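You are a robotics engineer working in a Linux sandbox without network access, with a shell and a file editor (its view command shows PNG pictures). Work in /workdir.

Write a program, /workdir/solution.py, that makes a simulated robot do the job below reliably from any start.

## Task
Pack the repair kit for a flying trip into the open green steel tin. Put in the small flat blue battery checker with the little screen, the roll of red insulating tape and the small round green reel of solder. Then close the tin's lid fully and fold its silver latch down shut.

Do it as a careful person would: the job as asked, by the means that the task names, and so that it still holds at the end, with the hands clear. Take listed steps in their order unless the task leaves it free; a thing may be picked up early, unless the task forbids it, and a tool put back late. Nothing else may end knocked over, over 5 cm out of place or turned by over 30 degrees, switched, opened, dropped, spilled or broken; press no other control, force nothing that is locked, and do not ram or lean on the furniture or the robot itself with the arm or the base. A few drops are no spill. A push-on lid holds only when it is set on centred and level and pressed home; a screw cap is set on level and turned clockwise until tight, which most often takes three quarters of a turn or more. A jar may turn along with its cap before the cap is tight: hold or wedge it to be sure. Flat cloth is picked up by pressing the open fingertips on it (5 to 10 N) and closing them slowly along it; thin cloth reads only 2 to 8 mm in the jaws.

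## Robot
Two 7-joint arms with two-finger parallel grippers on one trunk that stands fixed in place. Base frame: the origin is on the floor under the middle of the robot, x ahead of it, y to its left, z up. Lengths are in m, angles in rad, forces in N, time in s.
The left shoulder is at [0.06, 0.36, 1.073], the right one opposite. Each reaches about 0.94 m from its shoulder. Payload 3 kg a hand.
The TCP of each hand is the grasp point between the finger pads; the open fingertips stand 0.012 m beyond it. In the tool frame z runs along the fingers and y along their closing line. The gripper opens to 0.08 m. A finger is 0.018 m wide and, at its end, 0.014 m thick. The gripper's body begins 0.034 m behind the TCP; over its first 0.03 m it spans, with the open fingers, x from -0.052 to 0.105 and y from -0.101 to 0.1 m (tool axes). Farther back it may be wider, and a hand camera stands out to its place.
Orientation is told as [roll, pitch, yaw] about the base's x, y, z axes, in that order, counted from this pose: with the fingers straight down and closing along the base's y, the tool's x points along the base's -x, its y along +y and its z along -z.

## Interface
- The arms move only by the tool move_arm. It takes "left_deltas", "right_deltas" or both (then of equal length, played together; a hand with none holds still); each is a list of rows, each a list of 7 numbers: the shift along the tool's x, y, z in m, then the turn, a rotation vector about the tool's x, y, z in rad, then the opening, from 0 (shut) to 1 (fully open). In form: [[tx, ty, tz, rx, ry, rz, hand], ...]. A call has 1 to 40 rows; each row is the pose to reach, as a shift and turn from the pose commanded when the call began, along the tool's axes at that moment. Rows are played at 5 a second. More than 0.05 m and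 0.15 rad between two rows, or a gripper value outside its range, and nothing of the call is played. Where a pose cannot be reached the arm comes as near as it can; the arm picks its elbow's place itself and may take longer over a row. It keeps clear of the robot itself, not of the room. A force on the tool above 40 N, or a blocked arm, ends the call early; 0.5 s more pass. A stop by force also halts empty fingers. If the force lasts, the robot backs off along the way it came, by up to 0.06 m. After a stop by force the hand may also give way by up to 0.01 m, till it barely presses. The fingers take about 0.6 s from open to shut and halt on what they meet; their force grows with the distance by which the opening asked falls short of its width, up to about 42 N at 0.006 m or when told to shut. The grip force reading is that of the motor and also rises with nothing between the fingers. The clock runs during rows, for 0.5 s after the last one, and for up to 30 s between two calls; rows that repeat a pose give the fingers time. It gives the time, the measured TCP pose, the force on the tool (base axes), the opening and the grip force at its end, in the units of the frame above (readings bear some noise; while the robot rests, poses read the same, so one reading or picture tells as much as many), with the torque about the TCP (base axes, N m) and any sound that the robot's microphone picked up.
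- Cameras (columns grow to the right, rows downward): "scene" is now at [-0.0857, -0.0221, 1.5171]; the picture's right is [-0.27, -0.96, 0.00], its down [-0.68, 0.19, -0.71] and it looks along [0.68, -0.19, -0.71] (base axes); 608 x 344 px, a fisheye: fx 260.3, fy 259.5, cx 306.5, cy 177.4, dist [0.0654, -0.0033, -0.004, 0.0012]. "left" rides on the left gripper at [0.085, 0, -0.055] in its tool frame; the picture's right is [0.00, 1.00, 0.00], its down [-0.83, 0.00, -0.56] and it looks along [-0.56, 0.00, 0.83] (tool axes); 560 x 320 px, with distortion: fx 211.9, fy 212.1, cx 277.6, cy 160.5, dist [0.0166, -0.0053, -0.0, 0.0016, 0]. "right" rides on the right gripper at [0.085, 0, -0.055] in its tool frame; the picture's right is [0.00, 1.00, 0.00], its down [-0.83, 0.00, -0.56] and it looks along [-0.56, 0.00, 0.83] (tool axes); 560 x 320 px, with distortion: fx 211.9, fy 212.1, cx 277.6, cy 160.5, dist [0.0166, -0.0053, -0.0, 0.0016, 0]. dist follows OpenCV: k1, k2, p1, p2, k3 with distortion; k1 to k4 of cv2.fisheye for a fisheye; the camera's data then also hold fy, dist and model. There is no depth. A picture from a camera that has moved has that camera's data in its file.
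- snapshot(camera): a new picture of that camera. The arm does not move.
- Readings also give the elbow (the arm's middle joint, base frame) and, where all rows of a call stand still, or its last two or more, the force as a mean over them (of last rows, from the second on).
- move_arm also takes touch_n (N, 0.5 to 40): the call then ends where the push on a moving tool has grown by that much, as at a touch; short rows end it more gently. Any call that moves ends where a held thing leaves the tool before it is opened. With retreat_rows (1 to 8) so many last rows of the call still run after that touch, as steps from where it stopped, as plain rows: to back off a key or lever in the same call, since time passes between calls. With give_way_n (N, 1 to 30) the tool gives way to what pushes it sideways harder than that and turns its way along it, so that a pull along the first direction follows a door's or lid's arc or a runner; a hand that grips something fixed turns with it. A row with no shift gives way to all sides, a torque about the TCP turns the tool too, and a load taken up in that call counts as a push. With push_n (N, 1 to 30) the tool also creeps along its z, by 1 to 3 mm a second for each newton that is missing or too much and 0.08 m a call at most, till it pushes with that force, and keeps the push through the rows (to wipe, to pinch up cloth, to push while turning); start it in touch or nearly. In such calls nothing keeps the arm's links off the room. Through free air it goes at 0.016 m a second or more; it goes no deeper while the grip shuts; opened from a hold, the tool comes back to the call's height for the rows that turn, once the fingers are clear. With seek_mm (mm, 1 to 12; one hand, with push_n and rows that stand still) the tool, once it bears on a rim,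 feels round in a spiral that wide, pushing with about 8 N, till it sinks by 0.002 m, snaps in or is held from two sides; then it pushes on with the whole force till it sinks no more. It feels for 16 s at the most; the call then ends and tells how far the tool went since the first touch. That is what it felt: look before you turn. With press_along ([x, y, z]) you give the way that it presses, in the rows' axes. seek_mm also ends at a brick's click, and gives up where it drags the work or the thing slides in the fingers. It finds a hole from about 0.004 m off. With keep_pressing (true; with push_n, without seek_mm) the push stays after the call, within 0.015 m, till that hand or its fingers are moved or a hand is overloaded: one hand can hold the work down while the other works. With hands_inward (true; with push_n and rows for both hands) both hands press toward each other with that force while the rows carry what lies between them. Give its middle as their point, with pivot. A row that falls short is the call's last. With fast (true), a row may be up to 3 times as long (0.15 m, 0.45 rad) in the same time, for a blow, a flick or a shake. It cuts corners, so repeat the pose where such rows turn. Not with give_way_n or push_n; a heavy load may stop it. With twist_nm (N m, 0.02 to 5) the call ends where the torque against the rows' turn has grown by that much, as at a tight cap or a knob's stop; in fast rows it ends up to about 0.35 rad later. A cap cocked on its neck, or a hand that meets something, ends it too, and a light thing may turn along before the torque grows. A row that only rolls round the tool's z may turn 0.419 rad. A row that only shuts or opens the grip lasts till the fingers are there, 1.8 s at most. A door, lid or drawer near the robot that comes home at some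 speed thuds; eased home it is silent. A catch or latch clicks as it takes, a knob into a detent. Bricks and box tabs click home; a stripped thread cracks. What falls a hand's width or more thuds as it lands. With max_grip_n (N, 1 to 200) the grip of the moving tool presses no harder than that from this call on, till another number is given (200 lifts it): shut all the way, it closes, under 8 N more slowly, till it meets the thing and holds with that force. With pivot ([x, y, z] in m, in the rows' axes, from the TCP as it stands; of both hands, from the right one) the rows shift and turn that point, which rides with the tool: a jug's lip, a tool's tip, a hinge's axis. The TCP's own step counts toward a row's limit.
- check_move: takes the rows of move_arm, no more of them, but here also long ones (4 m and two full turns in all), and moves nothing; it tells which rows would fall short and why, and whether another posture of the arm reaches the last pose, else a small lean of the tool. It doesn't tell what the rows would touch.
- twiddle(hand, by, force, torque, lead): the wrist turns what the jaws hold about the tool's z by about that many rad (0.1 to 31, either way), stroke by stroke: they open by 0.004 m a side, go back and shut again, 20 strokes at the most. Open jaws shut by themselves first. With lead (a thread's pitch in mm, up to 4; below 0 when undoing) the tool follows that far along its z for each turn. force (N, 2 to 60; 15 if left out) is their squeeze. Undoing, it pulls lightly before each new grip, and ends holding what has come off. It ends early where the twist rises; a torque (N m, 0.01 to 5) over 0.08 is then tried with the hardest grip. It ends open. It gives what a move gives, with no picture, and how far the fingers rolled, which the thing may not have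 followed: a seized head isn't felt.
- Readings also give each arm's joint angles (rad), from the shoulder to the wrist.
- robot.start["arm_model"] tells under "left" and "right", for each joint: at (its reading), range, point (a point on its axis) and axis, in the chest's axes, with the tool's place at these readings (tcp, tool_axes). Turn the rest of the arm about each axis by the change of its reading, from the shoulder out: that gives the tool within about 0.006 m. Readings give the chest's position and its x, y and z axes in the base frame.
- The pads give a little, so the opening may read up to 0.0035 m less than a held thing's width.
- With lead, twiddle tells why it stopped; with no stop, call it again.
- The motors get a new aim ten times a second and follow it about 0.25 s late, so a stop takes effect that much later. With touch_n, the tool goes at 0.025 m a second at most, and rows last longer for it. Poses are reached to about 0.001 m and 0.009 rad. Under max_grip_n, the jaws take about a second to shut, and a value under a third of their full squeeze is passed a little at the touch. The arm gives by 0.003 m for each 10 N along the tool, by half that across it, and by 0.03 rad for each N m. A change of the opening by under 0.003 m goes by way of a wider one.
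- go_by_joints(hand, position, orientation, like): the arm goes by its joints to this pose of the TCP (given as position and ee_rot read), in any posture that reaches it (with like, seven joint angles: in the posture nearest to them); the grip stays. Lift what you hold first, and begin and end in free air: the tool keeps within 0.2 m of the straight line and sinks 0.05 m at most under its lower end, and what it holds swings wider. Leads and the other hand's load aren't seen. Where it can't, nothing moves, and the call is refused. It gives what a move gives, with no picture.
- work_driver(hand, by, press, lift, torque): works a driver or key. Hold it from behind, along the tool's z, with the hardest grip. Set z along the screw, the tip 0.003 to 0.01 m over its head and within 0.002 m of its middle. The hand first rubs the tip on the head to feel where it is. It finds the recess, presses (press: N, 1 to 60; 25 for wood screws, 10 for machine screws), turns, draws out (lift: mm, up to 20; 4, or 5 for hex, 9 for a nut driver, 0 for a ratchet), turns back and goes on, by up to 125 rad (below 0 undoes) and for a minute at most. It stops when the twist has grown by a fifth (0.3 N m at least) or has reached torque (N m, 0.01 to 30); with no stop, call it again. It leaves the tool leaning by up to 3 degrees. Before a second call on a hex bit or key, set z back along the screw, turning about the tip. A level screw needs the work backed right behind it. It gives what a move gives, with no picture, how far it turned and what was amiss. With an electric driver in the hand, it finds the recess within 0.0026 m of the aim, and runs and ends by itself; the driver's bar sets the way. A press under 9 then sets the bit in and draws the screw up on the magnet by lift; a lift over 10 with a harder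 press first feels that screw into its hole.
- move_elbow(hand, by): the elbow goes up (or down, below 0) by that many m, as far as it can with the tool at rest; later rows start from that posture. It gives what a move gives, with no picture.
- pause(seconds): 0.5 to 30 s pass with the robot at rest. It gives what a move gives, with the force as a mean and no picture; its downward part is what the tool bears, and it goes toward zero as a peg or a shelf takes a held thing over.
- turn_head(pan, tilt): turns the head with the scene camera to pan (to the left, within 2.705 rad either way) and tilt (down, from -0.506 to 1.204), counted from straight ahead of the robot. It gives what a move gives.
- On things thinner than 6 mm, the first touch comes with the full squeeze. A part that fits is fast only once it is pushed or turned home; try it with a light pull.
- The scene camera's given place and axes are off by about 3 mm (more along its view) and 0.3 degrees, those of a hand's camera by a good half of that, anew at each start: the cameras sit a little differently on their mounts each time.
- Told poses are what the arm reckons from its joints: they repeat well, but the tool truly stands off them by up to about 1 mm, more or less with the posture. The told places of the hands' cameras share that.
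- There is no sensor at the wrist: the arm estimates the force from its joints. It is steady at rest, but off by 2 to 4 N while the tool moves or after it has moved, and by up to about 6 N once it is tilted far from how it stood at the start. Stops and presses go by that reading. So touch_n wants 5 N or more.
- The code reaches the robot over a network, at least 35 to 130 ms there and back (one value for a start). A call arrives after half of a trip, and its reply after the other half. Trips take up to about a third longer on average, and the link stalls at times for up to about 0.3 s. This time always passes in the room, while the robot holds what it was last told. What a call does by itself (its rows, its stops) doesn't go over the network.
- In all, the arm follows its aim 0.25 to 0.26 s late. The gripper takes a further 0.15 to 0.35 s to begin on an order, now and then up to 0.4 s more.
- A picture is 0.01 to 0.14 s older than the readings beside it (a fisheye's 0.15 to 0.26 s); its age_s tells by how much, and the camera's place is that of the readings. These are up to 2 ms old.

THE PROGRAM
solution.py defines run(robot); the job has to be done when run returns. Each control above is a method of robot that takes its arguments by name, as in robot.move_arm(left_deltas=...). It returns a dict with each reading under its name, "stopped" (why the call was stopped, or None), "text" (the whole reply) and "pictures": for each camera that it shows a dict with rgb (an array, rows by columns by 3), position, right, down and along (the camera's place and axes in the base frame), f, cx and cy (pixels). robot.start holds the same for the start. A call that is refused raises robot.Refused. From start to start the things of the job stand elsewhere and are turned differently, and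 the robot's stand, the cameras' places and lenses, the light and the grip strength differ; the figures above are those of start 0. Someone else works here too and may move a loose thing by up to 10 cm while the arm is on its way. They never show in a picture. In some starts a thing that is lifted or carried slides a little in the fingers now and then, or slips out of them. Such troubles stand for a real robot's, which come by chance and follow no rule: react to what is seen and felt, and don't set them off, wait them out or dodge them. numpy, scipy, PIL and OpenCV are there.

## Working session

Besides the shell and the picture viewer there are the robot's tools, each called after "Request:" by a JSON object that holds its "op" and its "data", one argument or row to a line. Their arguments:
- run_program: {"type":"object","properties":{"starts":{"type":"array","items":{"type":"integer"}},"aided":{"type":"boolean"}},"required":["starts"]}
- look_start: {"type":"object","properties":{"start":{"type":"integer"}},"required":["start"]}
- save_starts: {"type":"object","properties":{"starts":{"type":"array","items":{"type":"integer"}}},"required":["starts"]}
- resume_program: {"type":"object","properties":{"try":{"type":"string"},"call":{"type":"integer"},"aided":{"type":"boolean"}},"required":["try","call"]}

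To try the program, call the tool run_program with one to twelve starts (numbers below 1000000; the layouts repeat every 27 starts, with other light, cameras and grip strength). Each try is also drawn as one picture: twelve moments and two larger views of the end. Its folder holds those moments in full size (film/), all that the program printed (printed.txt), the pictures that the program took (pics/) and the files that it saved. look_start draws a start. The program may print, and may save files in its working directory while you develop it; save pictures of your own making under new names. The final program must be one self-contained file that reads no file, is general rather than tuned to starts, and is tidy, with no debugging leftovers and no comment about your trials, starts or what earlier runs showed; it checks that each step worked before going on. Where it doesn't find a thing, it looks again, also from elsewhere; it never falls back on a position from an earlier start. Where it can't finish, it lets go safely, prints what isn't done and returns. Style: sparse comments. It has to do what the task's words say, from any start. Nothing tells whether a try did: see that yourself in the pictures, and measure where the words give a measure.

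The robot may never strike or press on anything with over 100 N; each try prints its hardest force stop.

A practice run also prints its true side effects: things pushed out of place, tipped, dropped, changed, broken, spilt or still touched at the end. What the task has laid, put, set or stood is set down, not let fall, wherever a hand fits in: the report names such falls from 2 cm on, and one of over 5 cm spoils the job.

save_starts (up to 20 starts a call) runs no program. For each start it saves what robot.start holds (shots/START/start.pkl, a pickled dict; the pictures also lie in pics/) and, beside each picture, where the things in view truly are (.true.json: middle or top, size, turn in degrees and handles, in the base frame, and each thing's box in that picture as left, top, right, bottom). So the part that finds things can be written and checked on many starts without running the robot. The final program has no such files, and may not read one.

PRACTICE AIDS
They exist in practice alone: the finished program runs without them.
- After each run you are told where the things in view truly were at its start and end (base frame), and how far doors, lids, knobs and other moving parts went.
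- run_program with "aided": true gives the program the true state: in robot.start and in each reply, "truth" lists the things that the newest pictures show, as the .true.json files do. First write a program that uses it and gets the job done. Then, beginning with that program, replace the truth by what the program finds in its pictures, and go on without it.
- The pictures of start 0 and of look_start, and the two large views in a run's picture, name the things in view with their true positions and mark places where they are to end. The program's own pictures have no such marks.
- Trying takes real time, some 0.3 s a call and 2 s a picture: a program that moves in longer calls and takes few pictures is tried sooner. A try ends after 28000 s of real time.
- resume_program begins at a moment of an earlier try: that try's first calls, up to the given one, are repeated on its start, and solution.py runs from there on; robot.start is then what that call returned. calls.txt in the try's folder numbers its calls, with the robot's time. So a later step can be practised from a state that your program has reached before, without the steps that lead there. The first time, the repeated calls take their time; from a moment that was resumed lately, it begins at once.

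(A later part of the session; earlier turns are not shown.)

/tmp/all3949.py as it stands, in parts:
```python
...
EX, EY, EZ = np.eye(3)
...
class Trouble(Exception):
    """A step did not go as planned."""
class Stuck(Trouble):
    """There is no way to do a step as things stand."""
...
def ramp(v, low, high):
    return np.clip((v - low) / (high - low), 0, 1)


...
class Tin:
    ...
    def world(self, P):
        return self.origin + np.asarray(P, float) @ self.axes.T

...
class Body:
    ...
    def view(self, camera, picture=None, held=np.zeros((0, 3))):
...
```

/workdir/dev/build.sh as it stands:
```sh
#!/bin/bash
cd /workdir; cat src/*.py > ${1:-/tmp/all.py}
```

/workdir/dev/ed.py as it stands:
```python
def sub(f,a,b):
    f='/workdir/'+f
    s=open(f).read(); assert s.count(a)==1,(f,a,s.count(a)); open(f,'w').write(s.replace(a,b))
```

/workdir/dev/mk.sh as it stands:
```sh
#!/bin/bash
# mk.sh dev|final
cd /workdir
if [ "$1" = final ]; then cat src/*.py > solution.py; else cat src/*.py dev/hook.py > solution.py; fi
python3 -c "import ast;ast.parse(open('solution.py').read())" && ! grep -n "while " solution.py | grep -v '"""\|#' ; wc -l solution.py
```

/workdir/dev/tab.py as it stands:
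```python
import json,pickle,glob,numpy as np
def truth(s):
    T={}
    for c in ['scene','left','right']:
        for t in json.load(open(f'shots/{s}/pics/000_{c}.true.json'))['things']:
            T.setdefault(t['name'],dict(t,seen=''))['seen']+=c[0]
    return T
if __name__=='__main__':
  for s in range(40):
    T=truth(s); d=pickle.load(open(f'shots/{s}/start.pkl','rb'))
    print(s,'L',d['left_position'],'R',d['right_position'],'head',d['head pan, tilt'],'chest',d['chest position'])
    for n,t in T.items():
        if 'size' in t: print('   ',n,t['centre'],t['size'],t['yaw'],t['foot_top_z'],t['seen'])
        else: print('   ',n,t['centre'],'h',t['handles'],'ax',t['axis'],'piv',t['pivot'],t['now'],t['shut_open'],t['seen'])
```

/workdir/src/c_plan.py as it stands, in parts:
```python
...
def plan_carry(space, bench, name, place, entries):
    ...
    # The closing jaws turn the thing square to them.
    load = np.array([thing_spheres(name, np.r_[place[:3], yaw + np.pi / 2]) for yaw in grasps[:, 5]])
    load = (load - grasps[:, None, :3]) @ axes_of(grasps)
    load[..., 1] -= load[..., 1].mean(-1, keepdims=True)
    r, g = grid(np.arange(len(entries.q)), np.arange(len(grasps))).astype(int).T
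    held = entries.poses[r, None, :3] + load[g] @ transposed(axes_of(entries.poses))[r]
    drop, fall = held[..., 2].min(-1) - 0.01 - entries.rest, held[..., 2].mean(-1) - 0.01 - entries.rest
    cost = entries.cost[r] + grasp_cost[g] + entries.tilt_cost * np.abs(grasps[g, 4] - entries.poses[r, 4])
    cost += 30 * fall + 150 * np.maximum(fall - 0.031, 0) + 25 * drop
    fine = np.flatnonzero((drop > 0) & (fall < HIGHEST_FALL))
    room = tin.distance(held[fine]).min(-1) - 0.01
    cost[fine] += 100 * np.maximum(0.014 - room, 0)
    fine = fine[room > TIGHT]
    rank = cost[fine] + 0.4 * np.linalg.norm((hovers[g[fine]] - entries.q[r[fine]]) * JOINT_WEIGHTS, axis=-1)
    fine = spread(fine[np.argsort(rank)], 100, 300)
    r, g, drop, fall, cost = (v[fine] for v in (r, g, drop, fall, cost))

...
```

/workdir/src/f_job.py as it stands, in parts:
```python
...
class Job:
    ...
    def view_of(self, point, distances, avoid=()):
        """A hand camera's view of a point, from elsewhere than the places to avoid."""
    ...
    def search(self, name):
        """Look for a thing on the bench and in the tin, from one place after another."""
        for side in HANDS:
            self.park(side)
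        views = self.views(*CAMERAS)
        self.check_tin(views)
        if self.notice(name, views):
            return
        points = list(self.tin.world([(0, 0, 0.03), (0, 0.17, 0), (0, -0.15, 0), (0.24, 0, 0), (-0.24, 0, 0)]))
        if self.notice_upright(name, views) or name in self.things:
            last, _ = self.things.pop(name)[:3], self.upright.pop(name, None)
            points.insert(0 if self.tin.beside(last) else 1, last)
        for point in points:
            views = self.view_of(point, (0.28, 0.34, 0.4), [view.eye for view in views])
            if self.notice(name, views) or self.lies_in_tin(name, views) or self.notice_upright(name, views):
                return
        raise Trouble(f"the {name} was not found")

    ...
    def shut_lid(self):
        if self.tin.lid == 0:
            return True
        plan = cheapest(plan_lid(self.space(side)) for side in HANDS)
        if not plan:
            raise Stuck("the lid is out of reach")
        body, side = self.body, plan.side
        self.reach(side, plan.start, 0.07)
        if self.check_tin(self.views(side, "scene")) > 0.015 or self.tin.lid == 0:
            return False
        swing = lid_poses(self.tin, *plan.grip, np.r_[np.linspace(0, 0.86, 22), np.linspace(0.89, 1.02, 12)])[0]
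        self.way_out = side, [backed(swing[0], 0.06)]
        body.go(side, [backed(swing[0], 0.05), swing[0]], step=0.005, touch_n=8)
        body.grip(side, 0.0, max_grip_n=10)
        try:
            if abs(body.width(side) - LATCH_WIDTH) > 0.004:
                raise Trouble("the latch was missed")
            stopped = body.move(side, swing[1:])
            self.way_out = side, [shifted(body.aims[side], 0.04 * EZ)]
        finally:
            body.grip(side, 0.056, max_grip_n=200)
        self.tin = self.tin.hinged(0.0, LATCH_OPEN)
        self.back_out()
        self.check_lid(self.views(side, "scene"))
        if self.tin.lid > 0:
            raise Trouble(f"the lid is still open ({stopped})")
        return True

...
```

```bash
cd /workdir && rm -rf /tmp/src_v15 && cp -r src /tmp/src_v15 && (OMP_NUM_THREADS=1 timeout 500 python3 dev/offline.py $(seq 0 13) > /tmp/o1a.txt 2>&1 &) ; OMP_NUM_THREADS=1 timeout 500 python3 dev/offline.py $(seq 14 26) > /tmp/o1b.txt 2>&1; sleep 5; head -5 dev/see_test.py; cat /tmp/o1a.txt /tmp/o1b.txt | grep "start\|checker" | paste - - | cut -c1-170
```

```text
import sys,time,pickle; sys.path.insert(0,'dev')
import os; os.system('/workdir/dev/build.sh /tmp/all%d.py'%os.getpid()); exec(compile(open('/tmp/all%d.py'%os.getpid()).read(),'/tmp/all%d.py'%os.getpid(),'exec'))
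from tab import truth
NAMES={'checker':'pack checker','tape':'insulating tape','reel':'solder reel'}
def start_views(s):
start 0 yaw 6	   checker  left c=4.5 fall=20/5 g_p=-20 rel=[0. 6.] hops=4 zmax=1.28 xmin=0.63 5.6s
start 1 yaw -94	   checker  right c=3.0 fall=22/11 g_p=-10 rel=[0. 9.] hops=2 zmax=1.11 xmin=0.59 8.4s
start 2 yaw 11	   checker  left c=5.3 fall=21/8 g_p=-20 rel=[0. 3.] hops=3 zmax=1.33 xmin=0.64 4.1s
start 3 yaw 1	   checker  left c=5.7 fall=20/5 g_p=-20 rel=[0. 6.] hops=4 zmax=1.29 xmin=0.69 2.0s
start 4 yaw -77	   checker  left c=3.7 fall=26/21 g_p=0 rel=[0. 9.] hops=2 zmax=1.19 xmin=0.62 3.9s
start 5 yaw -69	   checker  left c=3.5 fall=30/30 g_p=0 rel=[0. 0.] hops=3 zmax=1.13 xmin=0.67 3.4s
start 6 yaw -113	   checker  left c=3.2 fall=26/21 g_p=0 rel=[0. 9.] hops=2 zmax=1.11 xmin=0.64 4.9s
start 7 yaw -173	   checker  left c=3.2 fall=26/21 g_p=0 rel=[0. 9.] hops=2 zmax=1.10 xmin=0.67 4.4s
start 8 yaw -34	   checker  left c=6.2 fall=38/35 g_p=0 rel=[-8.  0.] hops=3 zmax=1.27 xmin=0.66 -> relay  left c=5.6 fall=2/2 g_p=-10 rel=[ -0. -10.] hops=1 zmax=1.08 xm
   checker  right c=5.0 fall=30/19 g_p=-20 rel=[0. 0.] hops=4 zmax=1.24 xmin=0.67 11.7s	start 9 yaw -8
   checker  left c=4.3 fall=20/5 g_p=-20 rel=[0. 6.] hops=4 zmax=1.29 xmin=0.71 3.4s	start 10 yaw -12
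   checker  right c=4.1 fall=26/21 g_p=0 rel=[0. 9.] hops=3 zmax=1.30 xmin=0.59 6.3s	start 11 yaw -111
   checker  left c=4.5 fall=22/10 g_p=-20 rel=[0. 0.] hops=2 zmax=1.11 xmin=0.55 7.2s	start 12 yaw -135
   checker  left c=3.0 fall=26/21 g_p=0 rel=[0. 9.] hops=2 zmax=1.09 xmin=0.59 6.0s	start 13 yaw -139
   checker  left c=3.1 fall=22/11 g_p=-10 rel=[0. 9.] hops=2 zmax=1.11 xmin=0.70 4.1s	start 14 yaw -66
   checker  left c=4.0 fall=26/21 g_p=0 rel=[0. 9.] hops=3 zmax=1.25 xmin=0.63 8.0s	start 15 yaw -74
   checker  left c=4.1 fall=30/30 g_p=10 rel=[0. 9.] hops=3 zmax=1.12 xmin=0.60 4.0s	start 16 yaw -164
   checker  left c=5.1 fall=22/9 g_p=-20 rel=[4. 0.] hops=2 zmax=1.10 xmin=0.61 4.0s	start 17 yaw 87
   checker  left c=4.5 fall=26/1 g_p=30 rel=[  0. -18.] hops=2 zmax=1.14 xmin=0.63 3.0s	start 18 yaw -19
   checker  left c=5.2 fall=30/19 g_p=-20 rel=[0. 0.] hops=3 zmax=1.30 xmin=0.65 5.0s	start 19 yaw 25
   checker  left c=4.7 fall=29/5 g_p=30 rel=[  0. -15.] hops=2 zmax=1.20 xmin=0.63 6.8s	start 20 yaw 128
   checker  left c=5.4 fall=31/3 g_p=30 rel=[  4. -21.] hops=2 zmax=1.13 xmin=0.70 2.7s	start 21 yaw -69
   checker  left c=3.6 fall=29/27 g_p=0 rel=[0. 3.] hops=3 zmax=1.16 xmin=0.66 4.7s	start 22 yaw 13
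   checker  right c=6.2 fall=31/11 g_p=38 rel=[0. 3.] hops=3 zmax=1.31 xmin=0.61 4.4s	start 23 yaw 12
   checker  left c=5.1 fall=23/14 g_p=-10 rel=[0. 6.] hops=3 zmax=1.32 xmin=0.72 3.8s	start 24 yaw 155
   checker  left c=3.6 fall=22/10 g_p=-20 rel=[0. 0.] hops=2 zmax=1.11 xmin=0.71 3.2s	start 25 yaw -137
   checker  left c=3.3 fall=28/23 g_p=0 rel=[0. 9.] hops=2 zmax=1.10 xmin=0.69 4.8s	start 26 yaw -156
   checker  left c=3.8 fall=23/14 g_p=-10 rel=[0. 6.] hops=2 zmax=1.11 xmin=0.28 4.3s	
```

```bash
cd /workdir && python3 - <<'E'
exec(open('dev/ed.py').read())
sub('src/c_plan.py',"cost += 30 * fall + 150 * np.maximum(fall - 0.031, 0) + 25 * drop","cost += 30 * fall + 1.2 * ramp(fall, 0.02, 0.026) + 150 * np.maximum(fall - 0.031, 0) + 25 * drop")
sub('src/f_job.py','''        points = list(self.tin.world([(0, 0, 0.03), (0, 0.17, 0), (0, -0.15, 0), (0.24, 0, 0), (-0.24, 0, 0)]))
''','''        points = list(self.tin.world([(0, 0, 0.03), (0, 0.17, 0), (0, -0.15, 0), (0.24, 0, 0), (-0.24, 0, 0)]))
        points += [self.tin.origin + 0.4 * EY, self.tin.origin - 0.4 * EY]
''')
sub('src/f_job.py','''        for point in points:
            views = self.view_of(point, (0.28, 0.34, 0.4), [view.eye for view in views])
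''','''        for point, eyes in 2 * [(point, []) for point in points]:
            views = self.view_of(point, (0.28, 0.34, 0.4), eyes)
            eyes += [view.eye for view in views]
''')
sub('src/f_job.py','raise Trouble(f"the {name} was not found")','raise Stuck(f"the {name} was not found")')
E
(OMP_NUM_THREADS=1 timeout 500 python3 dev/offline.py $(seq 0 13) > /tmp/o2a.txt 2>&1 &) ; OMP_NUM_THREADS=1 timeout 500 python3 dev/offline.py $(seq 14 26) > /tmp/o2b.txt 2>&1; sleep 15;  cat /tmp/o2a.txt /tmp/o2b.txt | grep "start\|checker" | tr -d '\n' | sed 's/start/\nstart/g' | cut -c1-250
```

```text
start 0 yaw 6   checker  left c=4.5 fall=20/5 g_p=-20 rel=[0. 6.] hops=4 zmax=1.28 xmin=0.63 3.3s
start 1 yaw -94   checker  left c=3.3 fall=19/2 g_p=-20 rel=[0. 9.] hops=2 zmax=1.14 xmin=0.59 7.3s
start 2 yaw 11   checker  left c=5.5 fall=21/8 g_p=-20 rel=[0. 3.] hops=2 zmax=1.32 xmin=0.63 5.2s
start 3 yaw 1   checker  left c=5.8 fall=20/5 g_p=-20 rel=[0. 6.] hops=4 zmax=1.29 xmin=0.69 2.1s
start 4 yaw -77   checker  left c=4.3 fall=22/11 g_p=-10 rel=[0. 9.] hops=2 zmax=1.20 xmin=0.62 4.8s
start 5 yaw -69   checker  left c=3.8 fall=21/8 g_p=-20 rel=[0. 3.] hops=3 zmax=1.15 xmin=0.67 4.7s
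start 6 yaw -113   checker  left c=3.7 fall=22/11 g_p=-10 rel=[0. 9.] hops=2 zmax=1.12 xmin=0.64 5.0s
start 7 yaw -173   checker  left c=3.6 fall=20/5 g_p=-20 rel=[0. 6.] hops=2 zmax=1.11 xmin=0.67 5.3s
start 8 yaw -34   checker  left c=7.4 fall=38/35 g_p=0 rel=[-8.  0.] hops=3 zmax=1.27 xmin=0.66 -> relay  left c=6.8 fall=2/2 g_p=-10 rel=[ -0. -10.] hops=1 zmax=1.08 xmin=0.71 [ 0.71  0.18  0.9  -1.38] 10.4s   checker  right c=6.2 fall=30/19 g_p=-20
start 9 yaw -8   checker  left c=4.3 fall=20/5 g_p=-20 rel=[0. 6.] hops=4 zmax=1.29 xmin=0.71 3.0s
start 10 yaw -12   checker  left c=4.5 fall=20/5 g_p=-20 rel=[0. 6.] hops=4 zmax=1.29 xmin=0.59 5.6s
start 11 yaw -111   checker  left c=4.5 fall=20/5 g_p=-20 rel=[0. 6.] hops=2 zmax=1.11 xmin=0.55 4.6s
start 12 yaw -135   checker  left c=3.2 fall=19/2 g_p=-20 rel=[0. 9.] hops=2 zmax=1.11 xmin=0.60 6.8s
start 13 yaw -139   checker  left c=3.6 fall=22/11 g_p=-10 rel=[0. 9.] hops=2 zmax=1.11 xmin=0.70 3.4s
start 14 yaw -66   checker  left c=4.2 fall=19/2 g_p=-20 rel=[0. 9.] hops=2 zmax=1.25 xmin=0.60 5.6s
start 15 yaw -74   checker  left c=4.9 fall=22/11 g_p=-10 rel=[0. 9.] hops=4 zmax=1.20 xmin=0.61 5.2s
start 16 yaw -164   checker  left c=5.5 fall=22/9 g_p=-20 rel=[4. 0.] hops=2 zmax=1.10 xmin=0.61 3.7s
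start 17 yaw 87   checker  left c=5.7 fall=26/1 g_p=30 rel=[  0. -18.] hops=2 zmax=1.14 xmin=0.63 3.6s
start 18 yaw -19   checker  left c=5.7 fall=22/11 g_p=-10 rel=[0. 9.] hops=3 zmax=1.29 xmin=0.65 2.9s
start 19 yaw 25   checker  left c=5.9 fall=29/5 g_p=30 rel=[  0. -15.] hops=2 zmax=1.20 xmin=0.63 4.7s
start 20 yaw 128   checker  left c=6.6 fall=31/3 g_p=30 rel=[  4. -21.] hops=2 zmax=1.13 xmin=0.70 2.2s
start 21 yaw -69   checker  left c=3.9 fall=21/8 g_p=-20 rel=[0. 3.] hops=3 zmax=1.13 xmin=0.66 4.3s
start 22 yaw 13   checker  right c=7.4 fall=31/11 g_p=38 rel=[0. 3.] hops=3 zmax=1.31 xmin=0.61 5.6s
start 23 yaw 12   checker  left c=5.3 fall=20/5 g_p=-20 rel=[0. 6.] hops=3 zmax=1.34 xmin=0.67 3.5s
start 24 yaw 155   checker  left c=4.0 fall=22/10 g_p=-20 rel=[0. 0.] hops=2 zmax=1.11 xmin=0.71 3.1s
start 25 yaw -137   checker  left c=4.0 fall=22/11 g_p=-10 rel=[0. 9.] hops=2 zmax=1.11 xmin=0.69 4.2s
start 26 yaw -156   checker  left c=3.8 fall=20/5 g_p=-20 rel=[0. 6.] hops=2 zmax=1.11 xmin=0.30 6.5s
```

```bash
cd /workdir && for s in 6 9 10 11 13 14 15 18 19 21 23; do echo "== $s"; grep "heard" runs/016_start$s/dev.log | sed 's/p=\[.*w=/w=/' | cut -c1-150; done; sed -n '/> shut_lid/,$p' runs/016_start13/dev.log | cut -c1-190
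```

```text
== 6
      177.5 move left rows=2 {'touch_n': 12} w=0.0  ['heard: click']
== 9
      206.9 move right rows=2 {'touch_n': 12} w=0.0  ['heard: click']
== 10
      161.8 move right rows=2 {'touch_n': 12} w=0.0  ['heard: click']
== 11
      179.3 move left rows=34  w=0.032  ['heard: thud']
      196.1 move left rows=2 {'touch_n': 12} w=0.0  ['heard: click']
== 13
      166.3 move left rows=34  w=0.0318  ['heard: thud']
      190.9 move right rows=2 {'touch_n': 12} w=0.0  ['heard: click']
== 14
      179.8 move left rows=2 {'touch_n': 12} w=0.0  ['heard: click']
== 15
      171.1 move left rows=34  w=0.0319  ['heard: thud']
      185.0 move left rows=2 {'touch_n': 12} w=0.0  ['heard: click']
== 18
      163.3 move left rows=34  w=0.0319  ['heard: thud']
      186.4 move right rows=2 {'touch_n': 12} w=0.0  ['heard: click']
== 19
      191.0 move right rows=2 {'touch_n': 12} w=0.0  ['heard: click']
== 21
      174.1 move right rows=34  w=0.0321  ['heard: thud']
      198.2 move left rows=2 {'touch_n': 12} w=0.0  ['heard: click']
== 23
      220.1 move right rows=2 {'touch_n': 12} w=0.0  ['heard: click']
  > shut_lid [] sim=139 real=222
  > park ['right'] sim=139 real=223
      141.3 go_b right dq=0.02  p=[0.6099, -0.1295, 1.2298] r=[-26.0, -10.0, -35.0] F=[-0.9, -0.5, -0.7] w=0.0703  
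      142.7 go_b right dq=0.11  p=[0.4544, -0.266, 1.3536] r=[-53.0, -13.0, -29.0] F=[1.1, 0.7, -1.8] w=0.0703  
      144.4 go_b right dq=0.00  p=[0.4008, -0.3828, 1.3698] r=[-27.0, 10.0, -20.0] F=[0.1, 1.3, -0.2] w=0.0703  
      145.9 go_b right dq=0.02  p=[0.33, -0.4407, 1.3998] r=[0.0, -0.0, 0.0] F=[-0.5, -0.5, -0.2] w=0.0703  
      147.4 move left rows=3  p=[0.3305, 0.4398, 1.3995] r=[0.0, 0.0, -0.0] F=[-0.5, 0.6, 1.2] w=0.0696  
      149.2 go_b left dq=0.02  p=[0.625, 0.2645, 1.3588] r=[-2.0, -23.0, -30.0] F=[0.0, -0.2, 0.0] w=0.0696  
      151.0 go_b left dq=0.03  p=[0.756, -0.028, 1.2382] r=[0.0, -45.0, -49.0] F=[-0.4, 0.4, -2.1] w=0.0696  
    view#21 left tint=[ 0.06 -0.17]
    view#22 scene tint=[ 0.14 -0.21]
    fit_tin n=2 m=0.93 [0.715 0.016 0.9   3.888 1.71 ] err(tin xyz)=[4.3 1.2 0. ] +1.8 lid=98.0 latch=100.0
      154.6 move left rows=14 {'touch_n': 8} p=[0.7846, -0.0591, 1.1959] r=[-0.0, -45.0, -47.0] F=[-0.1, -0.7, -1.2] w=0.0696  
      158.9 move left rows=5 {'max_grip_n': 10} p=[0.7851, -0.0589, 1.1964] r=[0.0, -45.0, -47.0] F=[0.7, 0.4, -1.6] w=0.0322  
      166.3 move left rows=34  p=[0.6483, 0.0879, 1.0467] r=[-0.0, -15.0, -48.0] F=[-1.3, 1.6, 2.0] w=0.0318  ['heard: thud']
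      168.0 move left rows=3 {'max_grip_n': 200} p=[0.6482, 0.0879, 1.0456] r=[-0.0, -15.0, -47.0] F=[-0.6, 0.1, 0.4] w=0.056  
      169.2 move left rows=3  p=[0.6485, 0.0877, 1.086] r=[-0.0, -14.0, -47.0] F=[-0.1, 0.8, -0.1] w=0.056  
    view#23 left tint=[ 0.12 -0.17]
    view#24 scene tint=[ 0.15 -0.21]
    lid_standing 0.023864605 -0.0
  > fold_latch [] sim=169 real=257
  > park ['left'] sim=169 real=257
      172.1 go_b left dq=0.00  p=[0.5631, 0.3147, 1.2751] r=[-1.0, -8.0, -25.0] F=[-0.6, 1.4, 0.1] w=0.056  
      174.3 go_b left dq=0.02  p=[0.3302, 0.4402, 1.3995] r=[0.0, -0.0, 0.0] F=[-1.4, 0.8, 0.9] w=0.056  
      176.5 move right rows=5  p=[0.3299, -0.4402, 1.4002] r=[-0.0, -0.0, 0.0] F=[-1.7, -1.2, -0.7] w=0.0  
      178.8 go_b right dq=0.02  p=[0.5173, -0.3521, 1.3587] r=[-4.0, -2.0, -17.0] F=[-1.6, -1.1, -0.7] w=0.0  
      180.5 go_b right dq=0.03  p=[0.6429, -0.154, 1.2529] r=[-4.0, -6.0, -32.0] F=[-2.0, -1.7, 0.4] w=0.0  
      182.8 go_b right dq=0.00  p=[0.6426, 0.0922, 1.0904] r=[-0.0, -10.0, -47.0] F=[-0.9, -1.8, -0.2] w=0.0  
    view#25 right tint=[ 0.09 -0.15]
    view#26 scene tint=[ 0.14 -0.22]
    fit_tin n=2 m=0.83 [0.71  0.018 0.9   3.876 0.   ] err(tin xyz)=[0.8 0.1 0. ] +0.1 lid=-0.0 latch=99.6
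      185.3 move right rows=5  p=[0.6388, 0.0977, 1.0403] r=[-0.0, -10.0, -48.0] F=[-1.5, -1.9, 0.4] w=0.0  
      188.1 move right rows=11 {'touch_n': 12} p=[0.6467, 0.0889, 1.0104] r=[-0.0, -10.0, -48.0] F=[-2.2, -1.2, -0.6] w=0.0  
      189.0 move right rows=2 {'touch_n': 12} p=[0.6488, 0.0867, 1.0104] r=[-0.0, -10.0, -48.0] F=[-3.1, -0.4, -0.3] w=0.0  
      190.0 move right rows=2 {'touch_n': 12} p=[0.6501, 0.0852, 1.0106] r=[-0.0, -10.0, -48.0] F=[-3.5, 0.0, -0.5] w=0.0  
      190.9 move right rows=2 {'touch_n': 12} p=[0.6515, 0.0829, 1.0108] r=[-0.0, -10.0, -48.0] F=[-2.4, 0.1, -0.5] w=0.0  ['heard: click']
      192.9 move right rows=7  p=[0.6393, 0.0965, 1.0904] r=[-0.0, -10.0, -48.0] F=[-2.6, -1.0, -0.8] w=0.0  
  > finish [] sim=193 real=281
  > recover [] sim=193 real=281
  > park ['left'] sim=193 real=281
  > park ['right'] sim=193 real=281
      194.6 go_b right dq=0.04  p=[0.6428, -0.1545, 1.2531] r=[-4.0, -6.0, -33.0] F=[-0.5, -0.5, 0.3] w=0.0  
      196.9 go_b right dq=0.01  p=[0.5186, -0.3507, 1.358] r=[-3.0, -1.0, -17.0] F=[-1.5, -0.5, 0.6] w=0.0  
      198.5 go_b right dq=0.02  p=[0.3308, -0.4396, 1.4] r=[-0.0, -0.0, 0.0] F=[0.3, 0.4, 1.8] w=0.0  
The kit is packed and the tin is latched.
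real=286 cpu=26
```

```bash
cd /workdir && python3 - <<'E'
exec(open('dev/ed.py').read())
sub('src/f_job.py',"np.r_[np.linspace(0, 0.86, 22), np.linspace(0.89, 1.02, 12)]","np.r_[np.linspace(0, 0.9, 22), np.linspace(0.93, 1.02, 17)]")
E
dev/mk.sh dev
```

```text
443:            while chain[-1] != 1:
1879 solution.py
```

Request:
{"op": "run_program", "data": {
  "starts": [54,62,70,71,74,80,58,78,66,76,61,57],
  "aided": true
}}

```text
start 54: the program ran to its end; ended at 182 s after 102 calls; force stops 0; side effects: none; picture: runs/017_start54/film.png
truly, at the start (base frame, m): pack checker middle [0.683, 0.366, 0.913], turned -125.0 degrees; steel battery tin middle [0.66, 0.138, 0.967], turned 6.0 degrees; insulating tape middle [0.638, -0.229, 0.909], turned -160.0 degrees; solder reel middle [0.786, -0.368, 0.911], turned -122.0 degrees; battery tin lid middle [0.652, 0.217, 1.104], turned to 98.0 degrees (shut 0.0, open 98.0); battery tin latch middle [0.649, 0.24, 1.191], turned to 100.0 degrees (shut 0.0, open 100.0)
truly, at the end (base frame, m): steel battery tin middle [0.661, 0.138, 0.967], turned 5.0 degrees; battery tin lid middle [0.661, 0.139, 1.038], turned to -0.0 degrees (shut 0.0, open 98.0); battery tin latch middle [0.667, 0.069, 1.011], turned to 0.1 degrees (shut 0.0, open 100.0)
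truly, parts that move: battery tin lid turns from 0 (shut) to 98 (open) degrees: 98 at the start, -0 to 98 on the way, -0 at the end; battery tin latch turns from 0 (shut) to 100 (open) degrees: 100 at the start, 0.1 to 100 on the way, 0.1 at the end; case clip turns from 0 (shut) to 90 (open) degrees: -0 at the start, -0 to -0 on the way, -0 at the end; kitchen scale tare button slides from 0 (shut) to 2 (open) mm: -0 at the start, -0 to -0 on the way, -0 at the end; second drone motor turns from 0 (shut) to 360 (open) degrees: -0 at the start, -0 to -0 on the way, -0 at the end; second drone motor turns from 0 (shut) to 360 (open) degrees: -0 at the start, -0 to -0 on the way, -0 at the end; second drone motor turns from 0 (shut) to 360 (open) degrees: -0 at the start, -0 to -0 on the way, -0 at the end; second drone motor turns from 0 (shut) to 360 (open) degrees: -0 at the start, -0 to -0 on the way, -0 at the end
Trouble: the checker slipped out over the tin.
The kit is packed and the tin is latched.

start 62: the program ran to its end; ended at 211 s after 107 calls; force stops 0; side effects: pack checker was let fall 3 cm into its place; picture: runs/017_start62/film.png
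truly, at the start (base frame, m): pack checker middle [0.793, 0.369, 0.913], turned 87.0 degrees; steel battery tin middle [0.738, -0.05, 0.967], turned -34.0 degrees; insulating tape middle [0.764, -0.428, 0.909], turned -178.0 degrees; solder reel middle [0.763, -0.211, 0.911], turned 102.0 degrees; battery tin lid middle [0.783, 0.016, 1.104], turned to 98.0 degrees (shut 0.0, open 98.0); battery tin latch middle [0.795, 0.035, 1.191], turned to 100.0 degrees (shut 0.0, open 100.0)
truly, at the end (base frame, m): pack checker middle [0.735, -0.06, 0.917], turned -23.0 degrees; steel battery tin middle [0.738, -0.053, 0.967], turned -33.0 degrees; battery tin lid middle [0.739, -0.052, 1.038], turned to -0.0 degrees (shut 0.0, open 98.0); battery tin latch middle [0.7, -0.111, 1.011], turned to 0.1 degrees (shut 0.0, open 100.0)
truly, parts that move: battery tin lid turns from 0 (shut) to 98 (open) degrees: 98 at the start, -0 to 98 on the way, -0 at the end; battery tin latch turns from 0 (shut) to 100 (open) degrees: 100 at the start, 0.1 to 100 on the way, 0.1 at the end; case clip turns from 0 (shut) to 90 (open) degrees: -0 at the start, -0 to -0 on the way, -0 at the end; kitchen scale tare button slides from 0 (shut) to 2 (open) mm: -0 at the start, -0 to -0 on the way, -0 at the end; key ring turns from -5 (shut) to 150 (open) degrees: -0.5 at the start, -0.5 to -0.5 on the way, -0.5 at the end; second drone motor turns from 0 (shut) to 360 (open) degrees: -0 at the start, -0 to -0 on the way, -0 at the end; second drone motor turns from 0 (shut) to 360 (open) degrees: -0 at the start, -0 to -0 on the way, -0 at the end; second drone motor turns from 0 (shut) to 360 (open) degrees: -0 at the start, -0 to -0 on the way, -0 at the end
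The kit is packed and the tin is latched.

start 70: the program ran to its end; ended at 174 s after 100 calls; force stops 0; side effects: none; picture: runs/017_start70/film.png
truly, at the start (base frame, m): pack checker middle [0.63, 0.272, 0.913], turned -154.0 degrees; steel battery tin middle [0.683, -0.12, 0.967], turned -164.0 degrees; insulating tape middle [0.758, -0.369, 0.909], turned -97.0 degrees; solder reel middle [0.722, -0.275, 0.911], turned 134.0 degrees; battery tin lid middle [0.706, -0.197, 1.104], turned to 98.0 degrees (shut 0.0, open 98.0); battery tin latch middle [0.712, -0.218, 1.191], turned to 100.0 degrees (shut 0.0, open 100.0)
truly, at the end (base frame, m): pack checker middle [0.69, -0.117, 0.917], turned -159.0 degrees; steel battery tin middle [0.684, -0.12, 0.967], turned -163.0 degrees; insulating tape middle [0.682, -0.11, 0.935], turned -140.0 degrees; battery tin lid middle [0.684, -0.121, 1.038], turned to -0.0 degrees (shut 0.0, open 98.0); battery tin latch middle [0.664, -0.054, 1.011], turned to -0.0 degrees (shut 0.0, open 100.0)
truly, parts that move: battery tin lid turns from 0 (shut) to 98 (open) degrees: 98 at the start, -0 to 98 on the way, -0 at the end; battery tin latch turns from 0 (shut) to 100 (open) degrees: 100 at the start, -0 to 100 on the way, -0 at the end; case clip turns from 0 (shut) to 90 (open) degrees: -0 at the start, -0 to -0 on the way, -0 at the end; kitchen scale tare button slides from 0 (shut) to 2 (open) mm: -0 at the start, -0 to -0 on the way, -0 at the end; second drone motor turns from 0 (shut) to 360 (open) degrees: -0 at the start, -0 to -0 on the way, -0 at the end; second drone motor turns from 0 (shut) to 360 (open) degrees: -0 at the start, -0 to -0 on the way, -0 at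 the end; second drone motor turns from 0 (shut) to 360 (open) degrees: -0 at the start, -0 to -0 on the way, -0 at the end; second drone motor turns from 0 (shut) to 360 (open) degrees: -0 at the start, -0 to -0 on the way, -0 at the end
The kit is packed and the tin is latched.

start 71: the program ran to its end; ended at 482 s after 157 calls; force stops 0; side effects: pack checker was let fall 3 cm into its place; picture: runs/017_start71/film.png
truly, at the start (base frame, m): pack checker middle [0.624, 0.367, 0.913], turned 94.0 degrees; steel battery tin middle [0.632, 0.113, 0.967], turned 87.0 degrees; insulating tape middle [0.764, -0.322, 0.909], turned 90.0 degrees; solder reel middle [0.772, -0.113, 0.911], turned -107.0 degrees; battery tin lid middle [0.552, 0.116, 1.104], turned to 98.0 degrees (shut 0.0, open 98.0); battery tin latch middle [0.53, 0.118, 1.191], turned to 100.0 degrees (shut 0.0, open 100.0)
truly, at the end (base frame, m): pack checker middle [0.623, 0.111, 0.917], turned -92.0 degrees; steel battery tin middle [0.632, 0.113, 0.967], turned 87.0 degrees; insulating tape middle [0.764, -0.322, 0.909], turned 90.0 degrees; solder reel middle [0.806, -0.173, 0.911], turned -108.0 degrees; battery tin lid middle [0.552, 0.116, 1.104], turned to 98.0 degrees (shut 0.0, open 98.0); battery tin latch middle [0.53, 0.118, 1.191], turned to 100.0 degrees (shut 0.0, open 100.0)
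truly, parts that move: battery tin lid turns from 0 (shut) to 98 (open) degrees: 98 at the start, 98 to 98 on the way, 98 at the end; battery tin latch turns from 0 (shut) to 100 (open) degrees: 100 at the start, 100 to 100 on the way, 100 at the end; case clip turns from 0 (shut) to 90 (open) degrees: -0 at the start, -0 to -0 on the way, -0 at the end; key ring turns from -5 (shut) to 150 (open) degrees: -0.5 at the start, -0.5 to -0.5 on the way, -0.5 at the end; second drone motor turns from 0 (shut) to 360 (open) degrees: -0 at the start, -0 to -0 on the way, -0 at the end; second drone motor turns from 0 (shut) to 360 (open) degrees: -0 at the start, -0 to -0 on the way, -0 at the end; second drone motor turns from 0 (shut) to 360 (open) degrees: -0 at the start, -0 to -0 on the way, -0 at the end; second drone motor turns from 0 (shut) to 360 (open) degrees: -0 at the start, -0 to -0 on the way, -0 at the end
Stuck: neither hand gets the tape deep enough into the tin.
Stuck: neither hand gets the tape deep enough into the tin.
Not done: the tape is not in the tin; the reel is not in the tin; the lid is not shut; the latch is not folded shut.

start 74: the program ran to its end; ended at 427 s after 156 calls; force stops 0; side effects: none; picture: runs/017_start74/film.png
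truly, at the start (base frame, m): pack checker middle [0.734, 0.376, 0.913], turned -177.0 degrees; steel battery tin middle [0.703, 0.019, 0.967], turned 128.0 degrees; insulating tape middle [0.675, -0.242, 0.909], turned -71.0 degrees; solder reel middle [0.738, -0.341, 0.911], turned -27.0 degrees; battery tin lid middle [0.64, -0.03, 1.104], turned to 98.0 degrees (shut 0.0, open 98.0); battery tin latch middle [0.622, -0.044, 1.191], turned to 100.0 degrees (shut 0.0, open 100.0)
truly, at the end (base frame, m): pack checker middle [0.706, 0.013, 0.917], turned 125.0 degrees; steel battery tin middle [0.703, 0.019, 0.967], turned 128.0 degrees; insulating tape middle [0.675, -0.242, 0.909], turned -71.0 degrees; solder reel middle [0.712, -0.571, 0.911], turned -28.0 degrees; battery tin lid middle [0.64, -0.03, 1.104], turned to 98.0 degrees (shut 0.0, open 98.0); battery tin latch middle [0.622, -0.044, 1.191], turned to 100.0 degrees (shut 0.0, open 100.0)
truly, parts that move: battery tin lid turns from 0 (shut) to 98 (open) degrees: 98 at the start, 98 to 98 on the way, 98 at the end; battery tin latch turns from 0 (shut) to 100 (open) degrees: 100 at the start, 100 to 100 on the way, 100 at the end; case clip turns from 0 (shut) to 90 (open) degrees: -0 at the start, -0 to -0 on the way, -0 at the end; kitchen scale tare button slides from 0 (shut) to 2 (open) mm: -0 at the start, -0 to -0 on the way, -0 at the end; second drone motor turns from 0 (shut) to 360 (open) degrees: -0 at the start, -0 to -0 on the way, -0 at the end; second drone motor turns from 0 (shut) to 360 (open) degrees: -0 at the start, -0 to -0 on the way, -0 at the end; second drone motor turns from 0 (shut) to 360 (open) degrees: -0 at the start, -0 to -0 on the way, -0 at the end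; second drone motor turns from 0 (shut) to 360 (open) degrees: -0 at the start, -0 to -0 on the way, -0 at the end
Stuck: neither hand gets the tape deep enough into the tin.
Stuck: neither hand gets the tape deep enough into the tin.
Not done: the tape is not in the tin; the reel is not in the tin; the lid is not shut; the latch is not folded shut.

start 80: the program ran to its end; ended at 208 s after 120 calls; force stops 0; side effects: none; picture: runs/017_start80/film.png
truly, at the start (base frame, m): pack checker middle [0.243, 0.712, 0.913], turned -77.0 degrees; steel battery tin middle [0.381, 0.532, 0.967], turned -156.0 degrees; insulating tape middle [0.8, 0.193, 0.909], turned -93.0 degrees; solder reel middle [0.496, 0.28, 0.911], turned -49.0 degrees; battery tin lid middle [0.414, 0.46, 1.104], turned to 98.0 degrees (shut 0.0, open 98.0); battery tin latch middle [0.424, 0.439, 1.191], turned to 100.0 degrees (shut 0.0, open 100.0)
truly, at the end (base frame, m): steel battery tin middle [0.383, 0.534, 0.967], turned -155.0 degrees; battery tin lid middle [0.384, 0.533, 1.038], turned to -0.0 degrees (shut 0.0, open 98.0); battery tin latch middle [0.354, 0.597, 1.011], turned to 0.1 degrees (shut 0.0, open 100.0)
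truly, parts that move: battery tin lid turns from 0 (shut) to 98 (open) degrees: 98 at the start, -0 to 98 on the way, -0 at the end; battery tin latch turns from 0 (shut) to 100 (open) degrees: 100 at the start, 0.1 to 100 on the way, 0.1 at the end; kitchen scale tare button slides from 0 (shut) to 2 (open) mm: -0 at the start, -0 to -0 on the way, -0 at the end; key ring turns from -5 (shut) to 150 (open) degrees: -0.5 at the start, -0.5 to -0.5 on the way, -0.5 at the end; case clip turns from 0 (shut) to 90 (open) degrees: -0 at the start, -0 to -0 on the way, -0 at the end; heat-shrink case lid turns from 0 (shut) to 100 (open) degrees: -0 at the start, -0 to -0 on the way, -0 at the end; second drone motor turns from 0 (shut) to 360 (open) degrees: -0 at the start, -0 to -0 on the way, -0 at the end; second drone motor turns from 0 (shut) to 360 (open) degrees: -0 at the start, -0 to -0 on the way, -0 at the end
Trouble: the checker is not to be seen where it was.
Trouble: the checker slipped out over the tin.
Trouble: the reel is not to be seen where it was.
The kit is packed and the tin is latched.

start 58: the program ran to its end; ended at 185 s after 96 calls; force stops 0; side effects: none; picture: runs/017_start58/film.png
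truly, at the start (base frame, m): pack checker middle [0.639, 0.355, 0.913], turned 22.0 degrees; steel battery tin middle [0.667, -0.039, 0.967], turned -77.0 degrees; insulating tape middle [0.694, -0.412, 0.909], turned 44.0 degrees; solder reel middle [0.781, -0.291, 0.911], turned -74.0 degrees; battery tin lid middle [0.745, -0.021, 1.104], turned to 98.0 degrees (shut 0.0, open 98.0); battery tin latch middle [0.767, -0.016, 1.191], turned to 100.0 degrees (shut 0.0, open 100.0)
truly, at the end (base frame, m): steel battery tin middle [0.665, -0.032, 0.967], turned -77.0 degrees; battery tin lid middle [0.666, -0.032, 1.038], turned to -0.0 degrees (shut 0.0, open 98.0); battery tin latch middle [0.597, -0.047, 1.011], turned to 0.1 degrees (shut 0.0, open 100.0)
truly, parts that move: battery tin lid turns from 0 (shut) to 98 (open) degrees: 98 at the start, -0 to 98 on the way, -0 at the end; battery tin latch turns from 0 (shut) to 100 (open) degrees: 100 at the start, 0.1 to 100 on the way, 0.1 at the end; case clip turns from 0 (shut) to 90 (open) degrees: -0 at the start, -0 to -0 on the way, -0 at the end; second drone motor turns from 0 (shut) to 360 (open) degrees: -0 at the start, -0 to -0 on the way, -0 at the end; second drone motor turns from 0 (shut) to 360 (open) degrees: -0 at the start, -0 to -0 on the way, -0 at the end; second drone motor turns from 0 (shut) to 360 (open) degrees: -0 at the start, -0 to -0 on the way, -0 at the end; second drone motor turns from 0 (shut) to 360 (open) degrees: -0 at the start, -0 to -0 on the way, -0 at the end; second drone motor turns from 0 (shut) to 360 (open) degrees: -0 at the start, -0 to -0 on the way, -0 at the end
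The kit is packed and the tin is latched.

start 78: the program ran to its end; ended at 255 s after 131 calls; force stops 0; side effects: none; picture: runs/017_start78/film.png
truly, at the start (base frame, m): pack checker middle [0.663, 0.216, 0.913], turned 99.0 degrees; steel battery tin middle [0.707, 0.03, 0.967], turned 155.0 degrees; insulating tape middle [0.641, -0.253, 0.909], turned -167.0 degrees; solder reel middle [0.673, -0.454, 0.911], turned 83.0 degrees; battery tin lid middle [0.673, -0.042, 1.104], turned to 98.0 degrees (shut 0.0, open 98.0); battery tin latch middle [0.663, -0.063, 1.191], turned to 100.0 degrees (shut 0.0, open 100.0)
truly, at the end (base frame, m): steel battery tin middle [0.708, 0.031, 0.967], turned 154.0 degrees; battery tin lid middle [0.707, 0.03, 1.038], turned to -0.0 degrees (shut 0.0, open 98.0); battery tin latch middle [0.737, 0.093, 1.011], turned to -0.0 degrees (shut 0.0, open 100.0)
truly, parts that move: battery tin lid turns from 0 (shut) to 98 (open) degrees: 98 at the start, -0 to 98 on the way, -0 at the end; battery tin latch turns from 0 (shut) to 100 (open) degrees: 100 at the start, -0 to 100 on the way, -0 at the end; case clip turns from 0 (shut) to 90 (open) degrees: -0 at the start, -0 to -0 on the way, -0 at the end; kitchen scale tare button slides from 0 (shut) to 2 (open) mm: -0 at the start, -0 to -0 on the way, -0 at the end; second drone motor turns from 0 (shut) to 360 (open) degrees: -0 at the start, -0 to -0 on the way, -0 at the end; second drone motor turns from 0 (shut) to 360 (open) degrees: -0 at the start, -0 to -0 on the way, -0 at the end; second drone motor turns from 0 (shut) to 360 (open) degrees: -0 at the start, -0 to -0 on the way, -0 at the end; second drone motor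 turns from 0 (shut) to 360 (open) degrees: -0 at the start, -0 to -0 on the way, -0 at the end
Trouble: the checker is not to be seen where it was.
The kit is packed and the tin is latched.

start 66: the program ran to its end; ended at 206 s after 106 calls; force stops 0; side effects: pack checker was let fall 2 cm into its place; picture: runs/017_start66/film.png
truly, at the start (base frame, m): pack checker middle [0.616, 0.32, 0.913], turned 102.0 degrees; steel battery tin middle [0.616, 0.074, 0.967], turned -135.0 degrees; insulating tape middle [0.737, -0.444, 0.909], turned -177.0 degrees; solder reel middle [0.728, -0.319, 0.911], turned 65.0 degrees; battery tin lid middle [0.673, 0.018, 1.104], turned to 98.0 degrees (shut 0.0, open 98.0); battery tin latch middle [0.689, 0.002, 1.191], turned to 100.0 degrees (shut 0.0, open 100.0)
truly, at the end (base frame, m): steel battery tin middle [0.614, 0.074, 0.967], turned -134.0 degrees; battery tin lid middle [0.615, 0.073, 1.038], turned to -0.0 degrees (shut 0.0, open 98.0); battery tin latch middle [0.564, 0.122, 1.011], turned to 0.1 degrees (shut 0.0, open 100.0)
truly, parts that move: battery tin lid turns from 0 (shut) to 98 (open) degrees: 98 at the start, -0 to 98 on the way, -0 at the end; battery tin latch turns from 0 (shut) to 100 (open) degrees: 100 at the start, 0.1 to 100 on the way, 0.1 at the end; case clip turns from 0 (shut) to 90 (open) degrees: -0 at the start, -0 to -0 on the way, -0 at the end; second drone motor turns from 0 (shut) to 360 (open) degrees: -0 at the start, -0 to -0 on the way, -0 at the end; kitchen scale tare button slides from 0 (shut) to 2 (open) mm: -0 at the start, -0 to -0 on the way, -0 at the end; second drone motor turns from 0 (shut) to 360 (open) degrees: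 -0 at the start, -0 to -0 on the way, -0 at the end; second drone motor turns from 0 (shut) to 360 (open) degrees: -0 at the start, -0 to -0 on the way, -0 at the end; second drone motor turns from 0 (shut) to 360 (open) degrees: -0 at the start, -0 to -0 on the way, -0 at the end
The kit is packed and the tin is latched.

start 76: the program ran to its end; ended at 173 s after 93 calls; force stops 0; side effects: none; picture: runs/017_start76/film.png
truly, at the start (base frame, m): pack checker middle [0.621, 0.274, 0.913], turned 27.0 degrees; steel battery tin middle [0.616, -0.141, 0.967], turned 13.0 degrees; insulating tape middle [0.635, -0.35, 0.909], turned 20.0 degrees; solder reel middle [0.592, -0.439, 0.911], turned -90.0 degrees; battery tin lid middle [0.598, -0.063, 1.104], turned to 98.0 degrees (shut 0.0, open 98.0); battery tin latch middle [0.594, -0.041, 1.191], turned to 100.0 degrees (shut 0.0, open 100.0)
truly, at the end (base frame, m): pack checker middle [0.622, -0.142, 0.917], turned -165.0 degrees; steel battery tin middle [0.618, -0.14, 0.967], turned 12.0 degrees; battery tin lid middle [0.618, -0.139, 1.038], turned to -0.0 degrees (shut 0.0, open 98.0); battery tin latch middle [0.633, -0.207, 1.011], turned to 0.1 degrees (shut 0.0, open 100.0)
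truly, parts that move: battery tin lid turns from 0 (shut) to 98 (open) degrees: 98 at the start, -0 to 98 on the way, -0 at the end; battery tin latch turns from 0 (shut) to 100 (open) degrees: 100 at the start, 0.1 to 100 on the way, 0.1 at the end; kitchen scale tare button slides from 0 (shut) to 2 (open) mm: -0 at the start, -0 to -0 on the way, -0 at the end; second drone motor turns from 0 (shut) to 360 (open) degrees: -0 at the start, -0 to -0 on the way, -0 at the end; case clip turns from 0 (shut) to 90 (open) degrees: -0 at the start, -0 to -0 on the way, -0 at the end; second drone motor turns from 0 (shut) to 360 (open) degrees: -0 at the start, -0 to -0 on the way, -0 at the end; second drone motor turns from 0 (shut) to 360 (open) degrees: -0 at the start, -0 to -0 on the way, -0 at the end; second drone motor turns from 0 (shut) to 360 (open) degrees: -0 at the start, -0 to -0 on the way, -0 at the end
The kit is packed and the tin is latched.

start 61: the program ran to its end; ended at 198 s after 99 calls; force stops 0; side effects: none; picture: runs/017_start61/film.png
truly, at the start (base frame, m): pack checker middle [0.741, 0.358, 0.913], turned 73.0 degrees; steel battery tin middle [0.669, 0.006, 0.967], turned -173.0 degrees; insulating tape middle [0.705, -0.375, 0.909], turned 20.0 degrees; solder reel middle [0.615, -0.203, 0.911], turned -58.0 degrees; battery tin lid middle [0.678, -0.073, 1.104], turned to 98.0 degrees (shut 0.0, open 98.0); battery tin latch middle [0.681, -0.096, 1.191], turned to 100.0 degrees (shut 0.0, open 100.0)
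truly, at the end (base frame, m): steel battery tin middle [0.666, 0.005, 0.967], turned -174.0 degrees; battery tin lid middle [0.666, 0.004, 1.038], turned to -0.0 degrees (shut 0.0, open 98.0); battery tin latch middle [0.659, 0.074, 1.011], turned to 0.1 degrees (shut 0.0, open 100.0)
truly, parts that move: battery tin lid turns from 0 (shut) to 98 (open) degrees: 98 at the start, -0 to 98 on the way, -0 at the end; battery tin latch turns from 0 (shut) to 100 (open) degrees: 100 at the start, 0.1 to 100 on the way, 0.1 at the end; case clip turns from 0 (shut) to 90 (open) degrees: -0 at the start, -0 to -0 on the way, -0 at the end; key ring turns from -5 (shut) to 150 (open) degrees: -0.5 at the start, -0.5 to -0.5 on the way, -0.5 at the end; kitchen scale tare button slides from 0 (shut) to 2 (open) mm: -0 at the start, -0 to -0 on the way, -0 at the end; second drone motor turns from 0 (shut) to 360 (open) degrees: -0 at the start, -0 to -0 on the way, -0 at the end; second drone motor turns from 0 (shut) to 360 (open) degrees: -0 at the start, -0 to -0 on the way, -0 at the end; second drone motor turns from 0 (shut) to 360 (open) degrees: -0 at the start, -0 to -0 on the way, -0 at the end
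The kit is packed and the tin is latched.

start 57: the program ran to its end; ended at 172 s after 92 calls; force stops 0; side effects: pack checker was let fall 2 cm into its place; picture: runs/017_start57/film.png
truly, at the start (base frame, m): pack checker middle [0.796, 0.316, 0.913], turned -114.0 degrees; steel battery tin middle [0.727, 0.165, 0.967], turned 1.0 degrees; insulating tape middle [0.613, -0.009, 0.909], turned 174.0 degrees; solder reel middle [0.723, -0.023, 0.911], turned 61.0 degrees; battery tin lid middle [0.725, 0.245, 1.104], turned to 98.0 degrees (shut 0.0, open 98.0); battery tin latch middle [0.725, 0.267, 1.191], turned to 100.0 degrees (shut 0.0, open 100.0)
truly, at the end (base frame, m): steel battery tin middle [0.729, 0.165, 0.967], turned 1.0 degrees; battery tin lid middle [0.729, 0.166, 1.038], turned to -0.0 degrees (shut 0.0, open 98.0); battery tin latch middle [0.73, 0.096, 1.011], turned to 0.1 degrees (shut 0.0, open 100.0)
truly, parts that move: battery tin lid turns from 0 (shut) to 98 (open) degrees: 98 at the start, -0 to 98 on the way, -0 at the end; battery tin latch turns from 0 (shut) to 100 (open) degrees: 100 at the start, 0.1 to 100 on the way, 0.1 at the end; case clip turns from 0 (shut) to 90 (open) degrees: -0 at the start, -0 to -0 on the way, -0 at the end; kitchen scale tare button slides from 0 (shut) to 2 (open) mm: -0 at the start, -0 to -0 on the way, -0 at the end; heat-shrink case lid turns from 0 (shut) to 100 (open) degrees: -0 at the start, -0 to -0 on the way, -0 at the end; second drone motor turns from 0 (shut) to 360 (open) degrees: -0 at the start, -0 to -0 on the way, -0 at the end; second drone motor turns from 0 (shut) to 360 (open) degrees: -0 at the start, -0 to -0 on the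 way, -0 at the end; second drone motor turns from 0 (shut) to 360 (open) degrees: -0 at the start, -0 to -0 on the way, -0 at the end
The kit is packed and the tin is latched.
```

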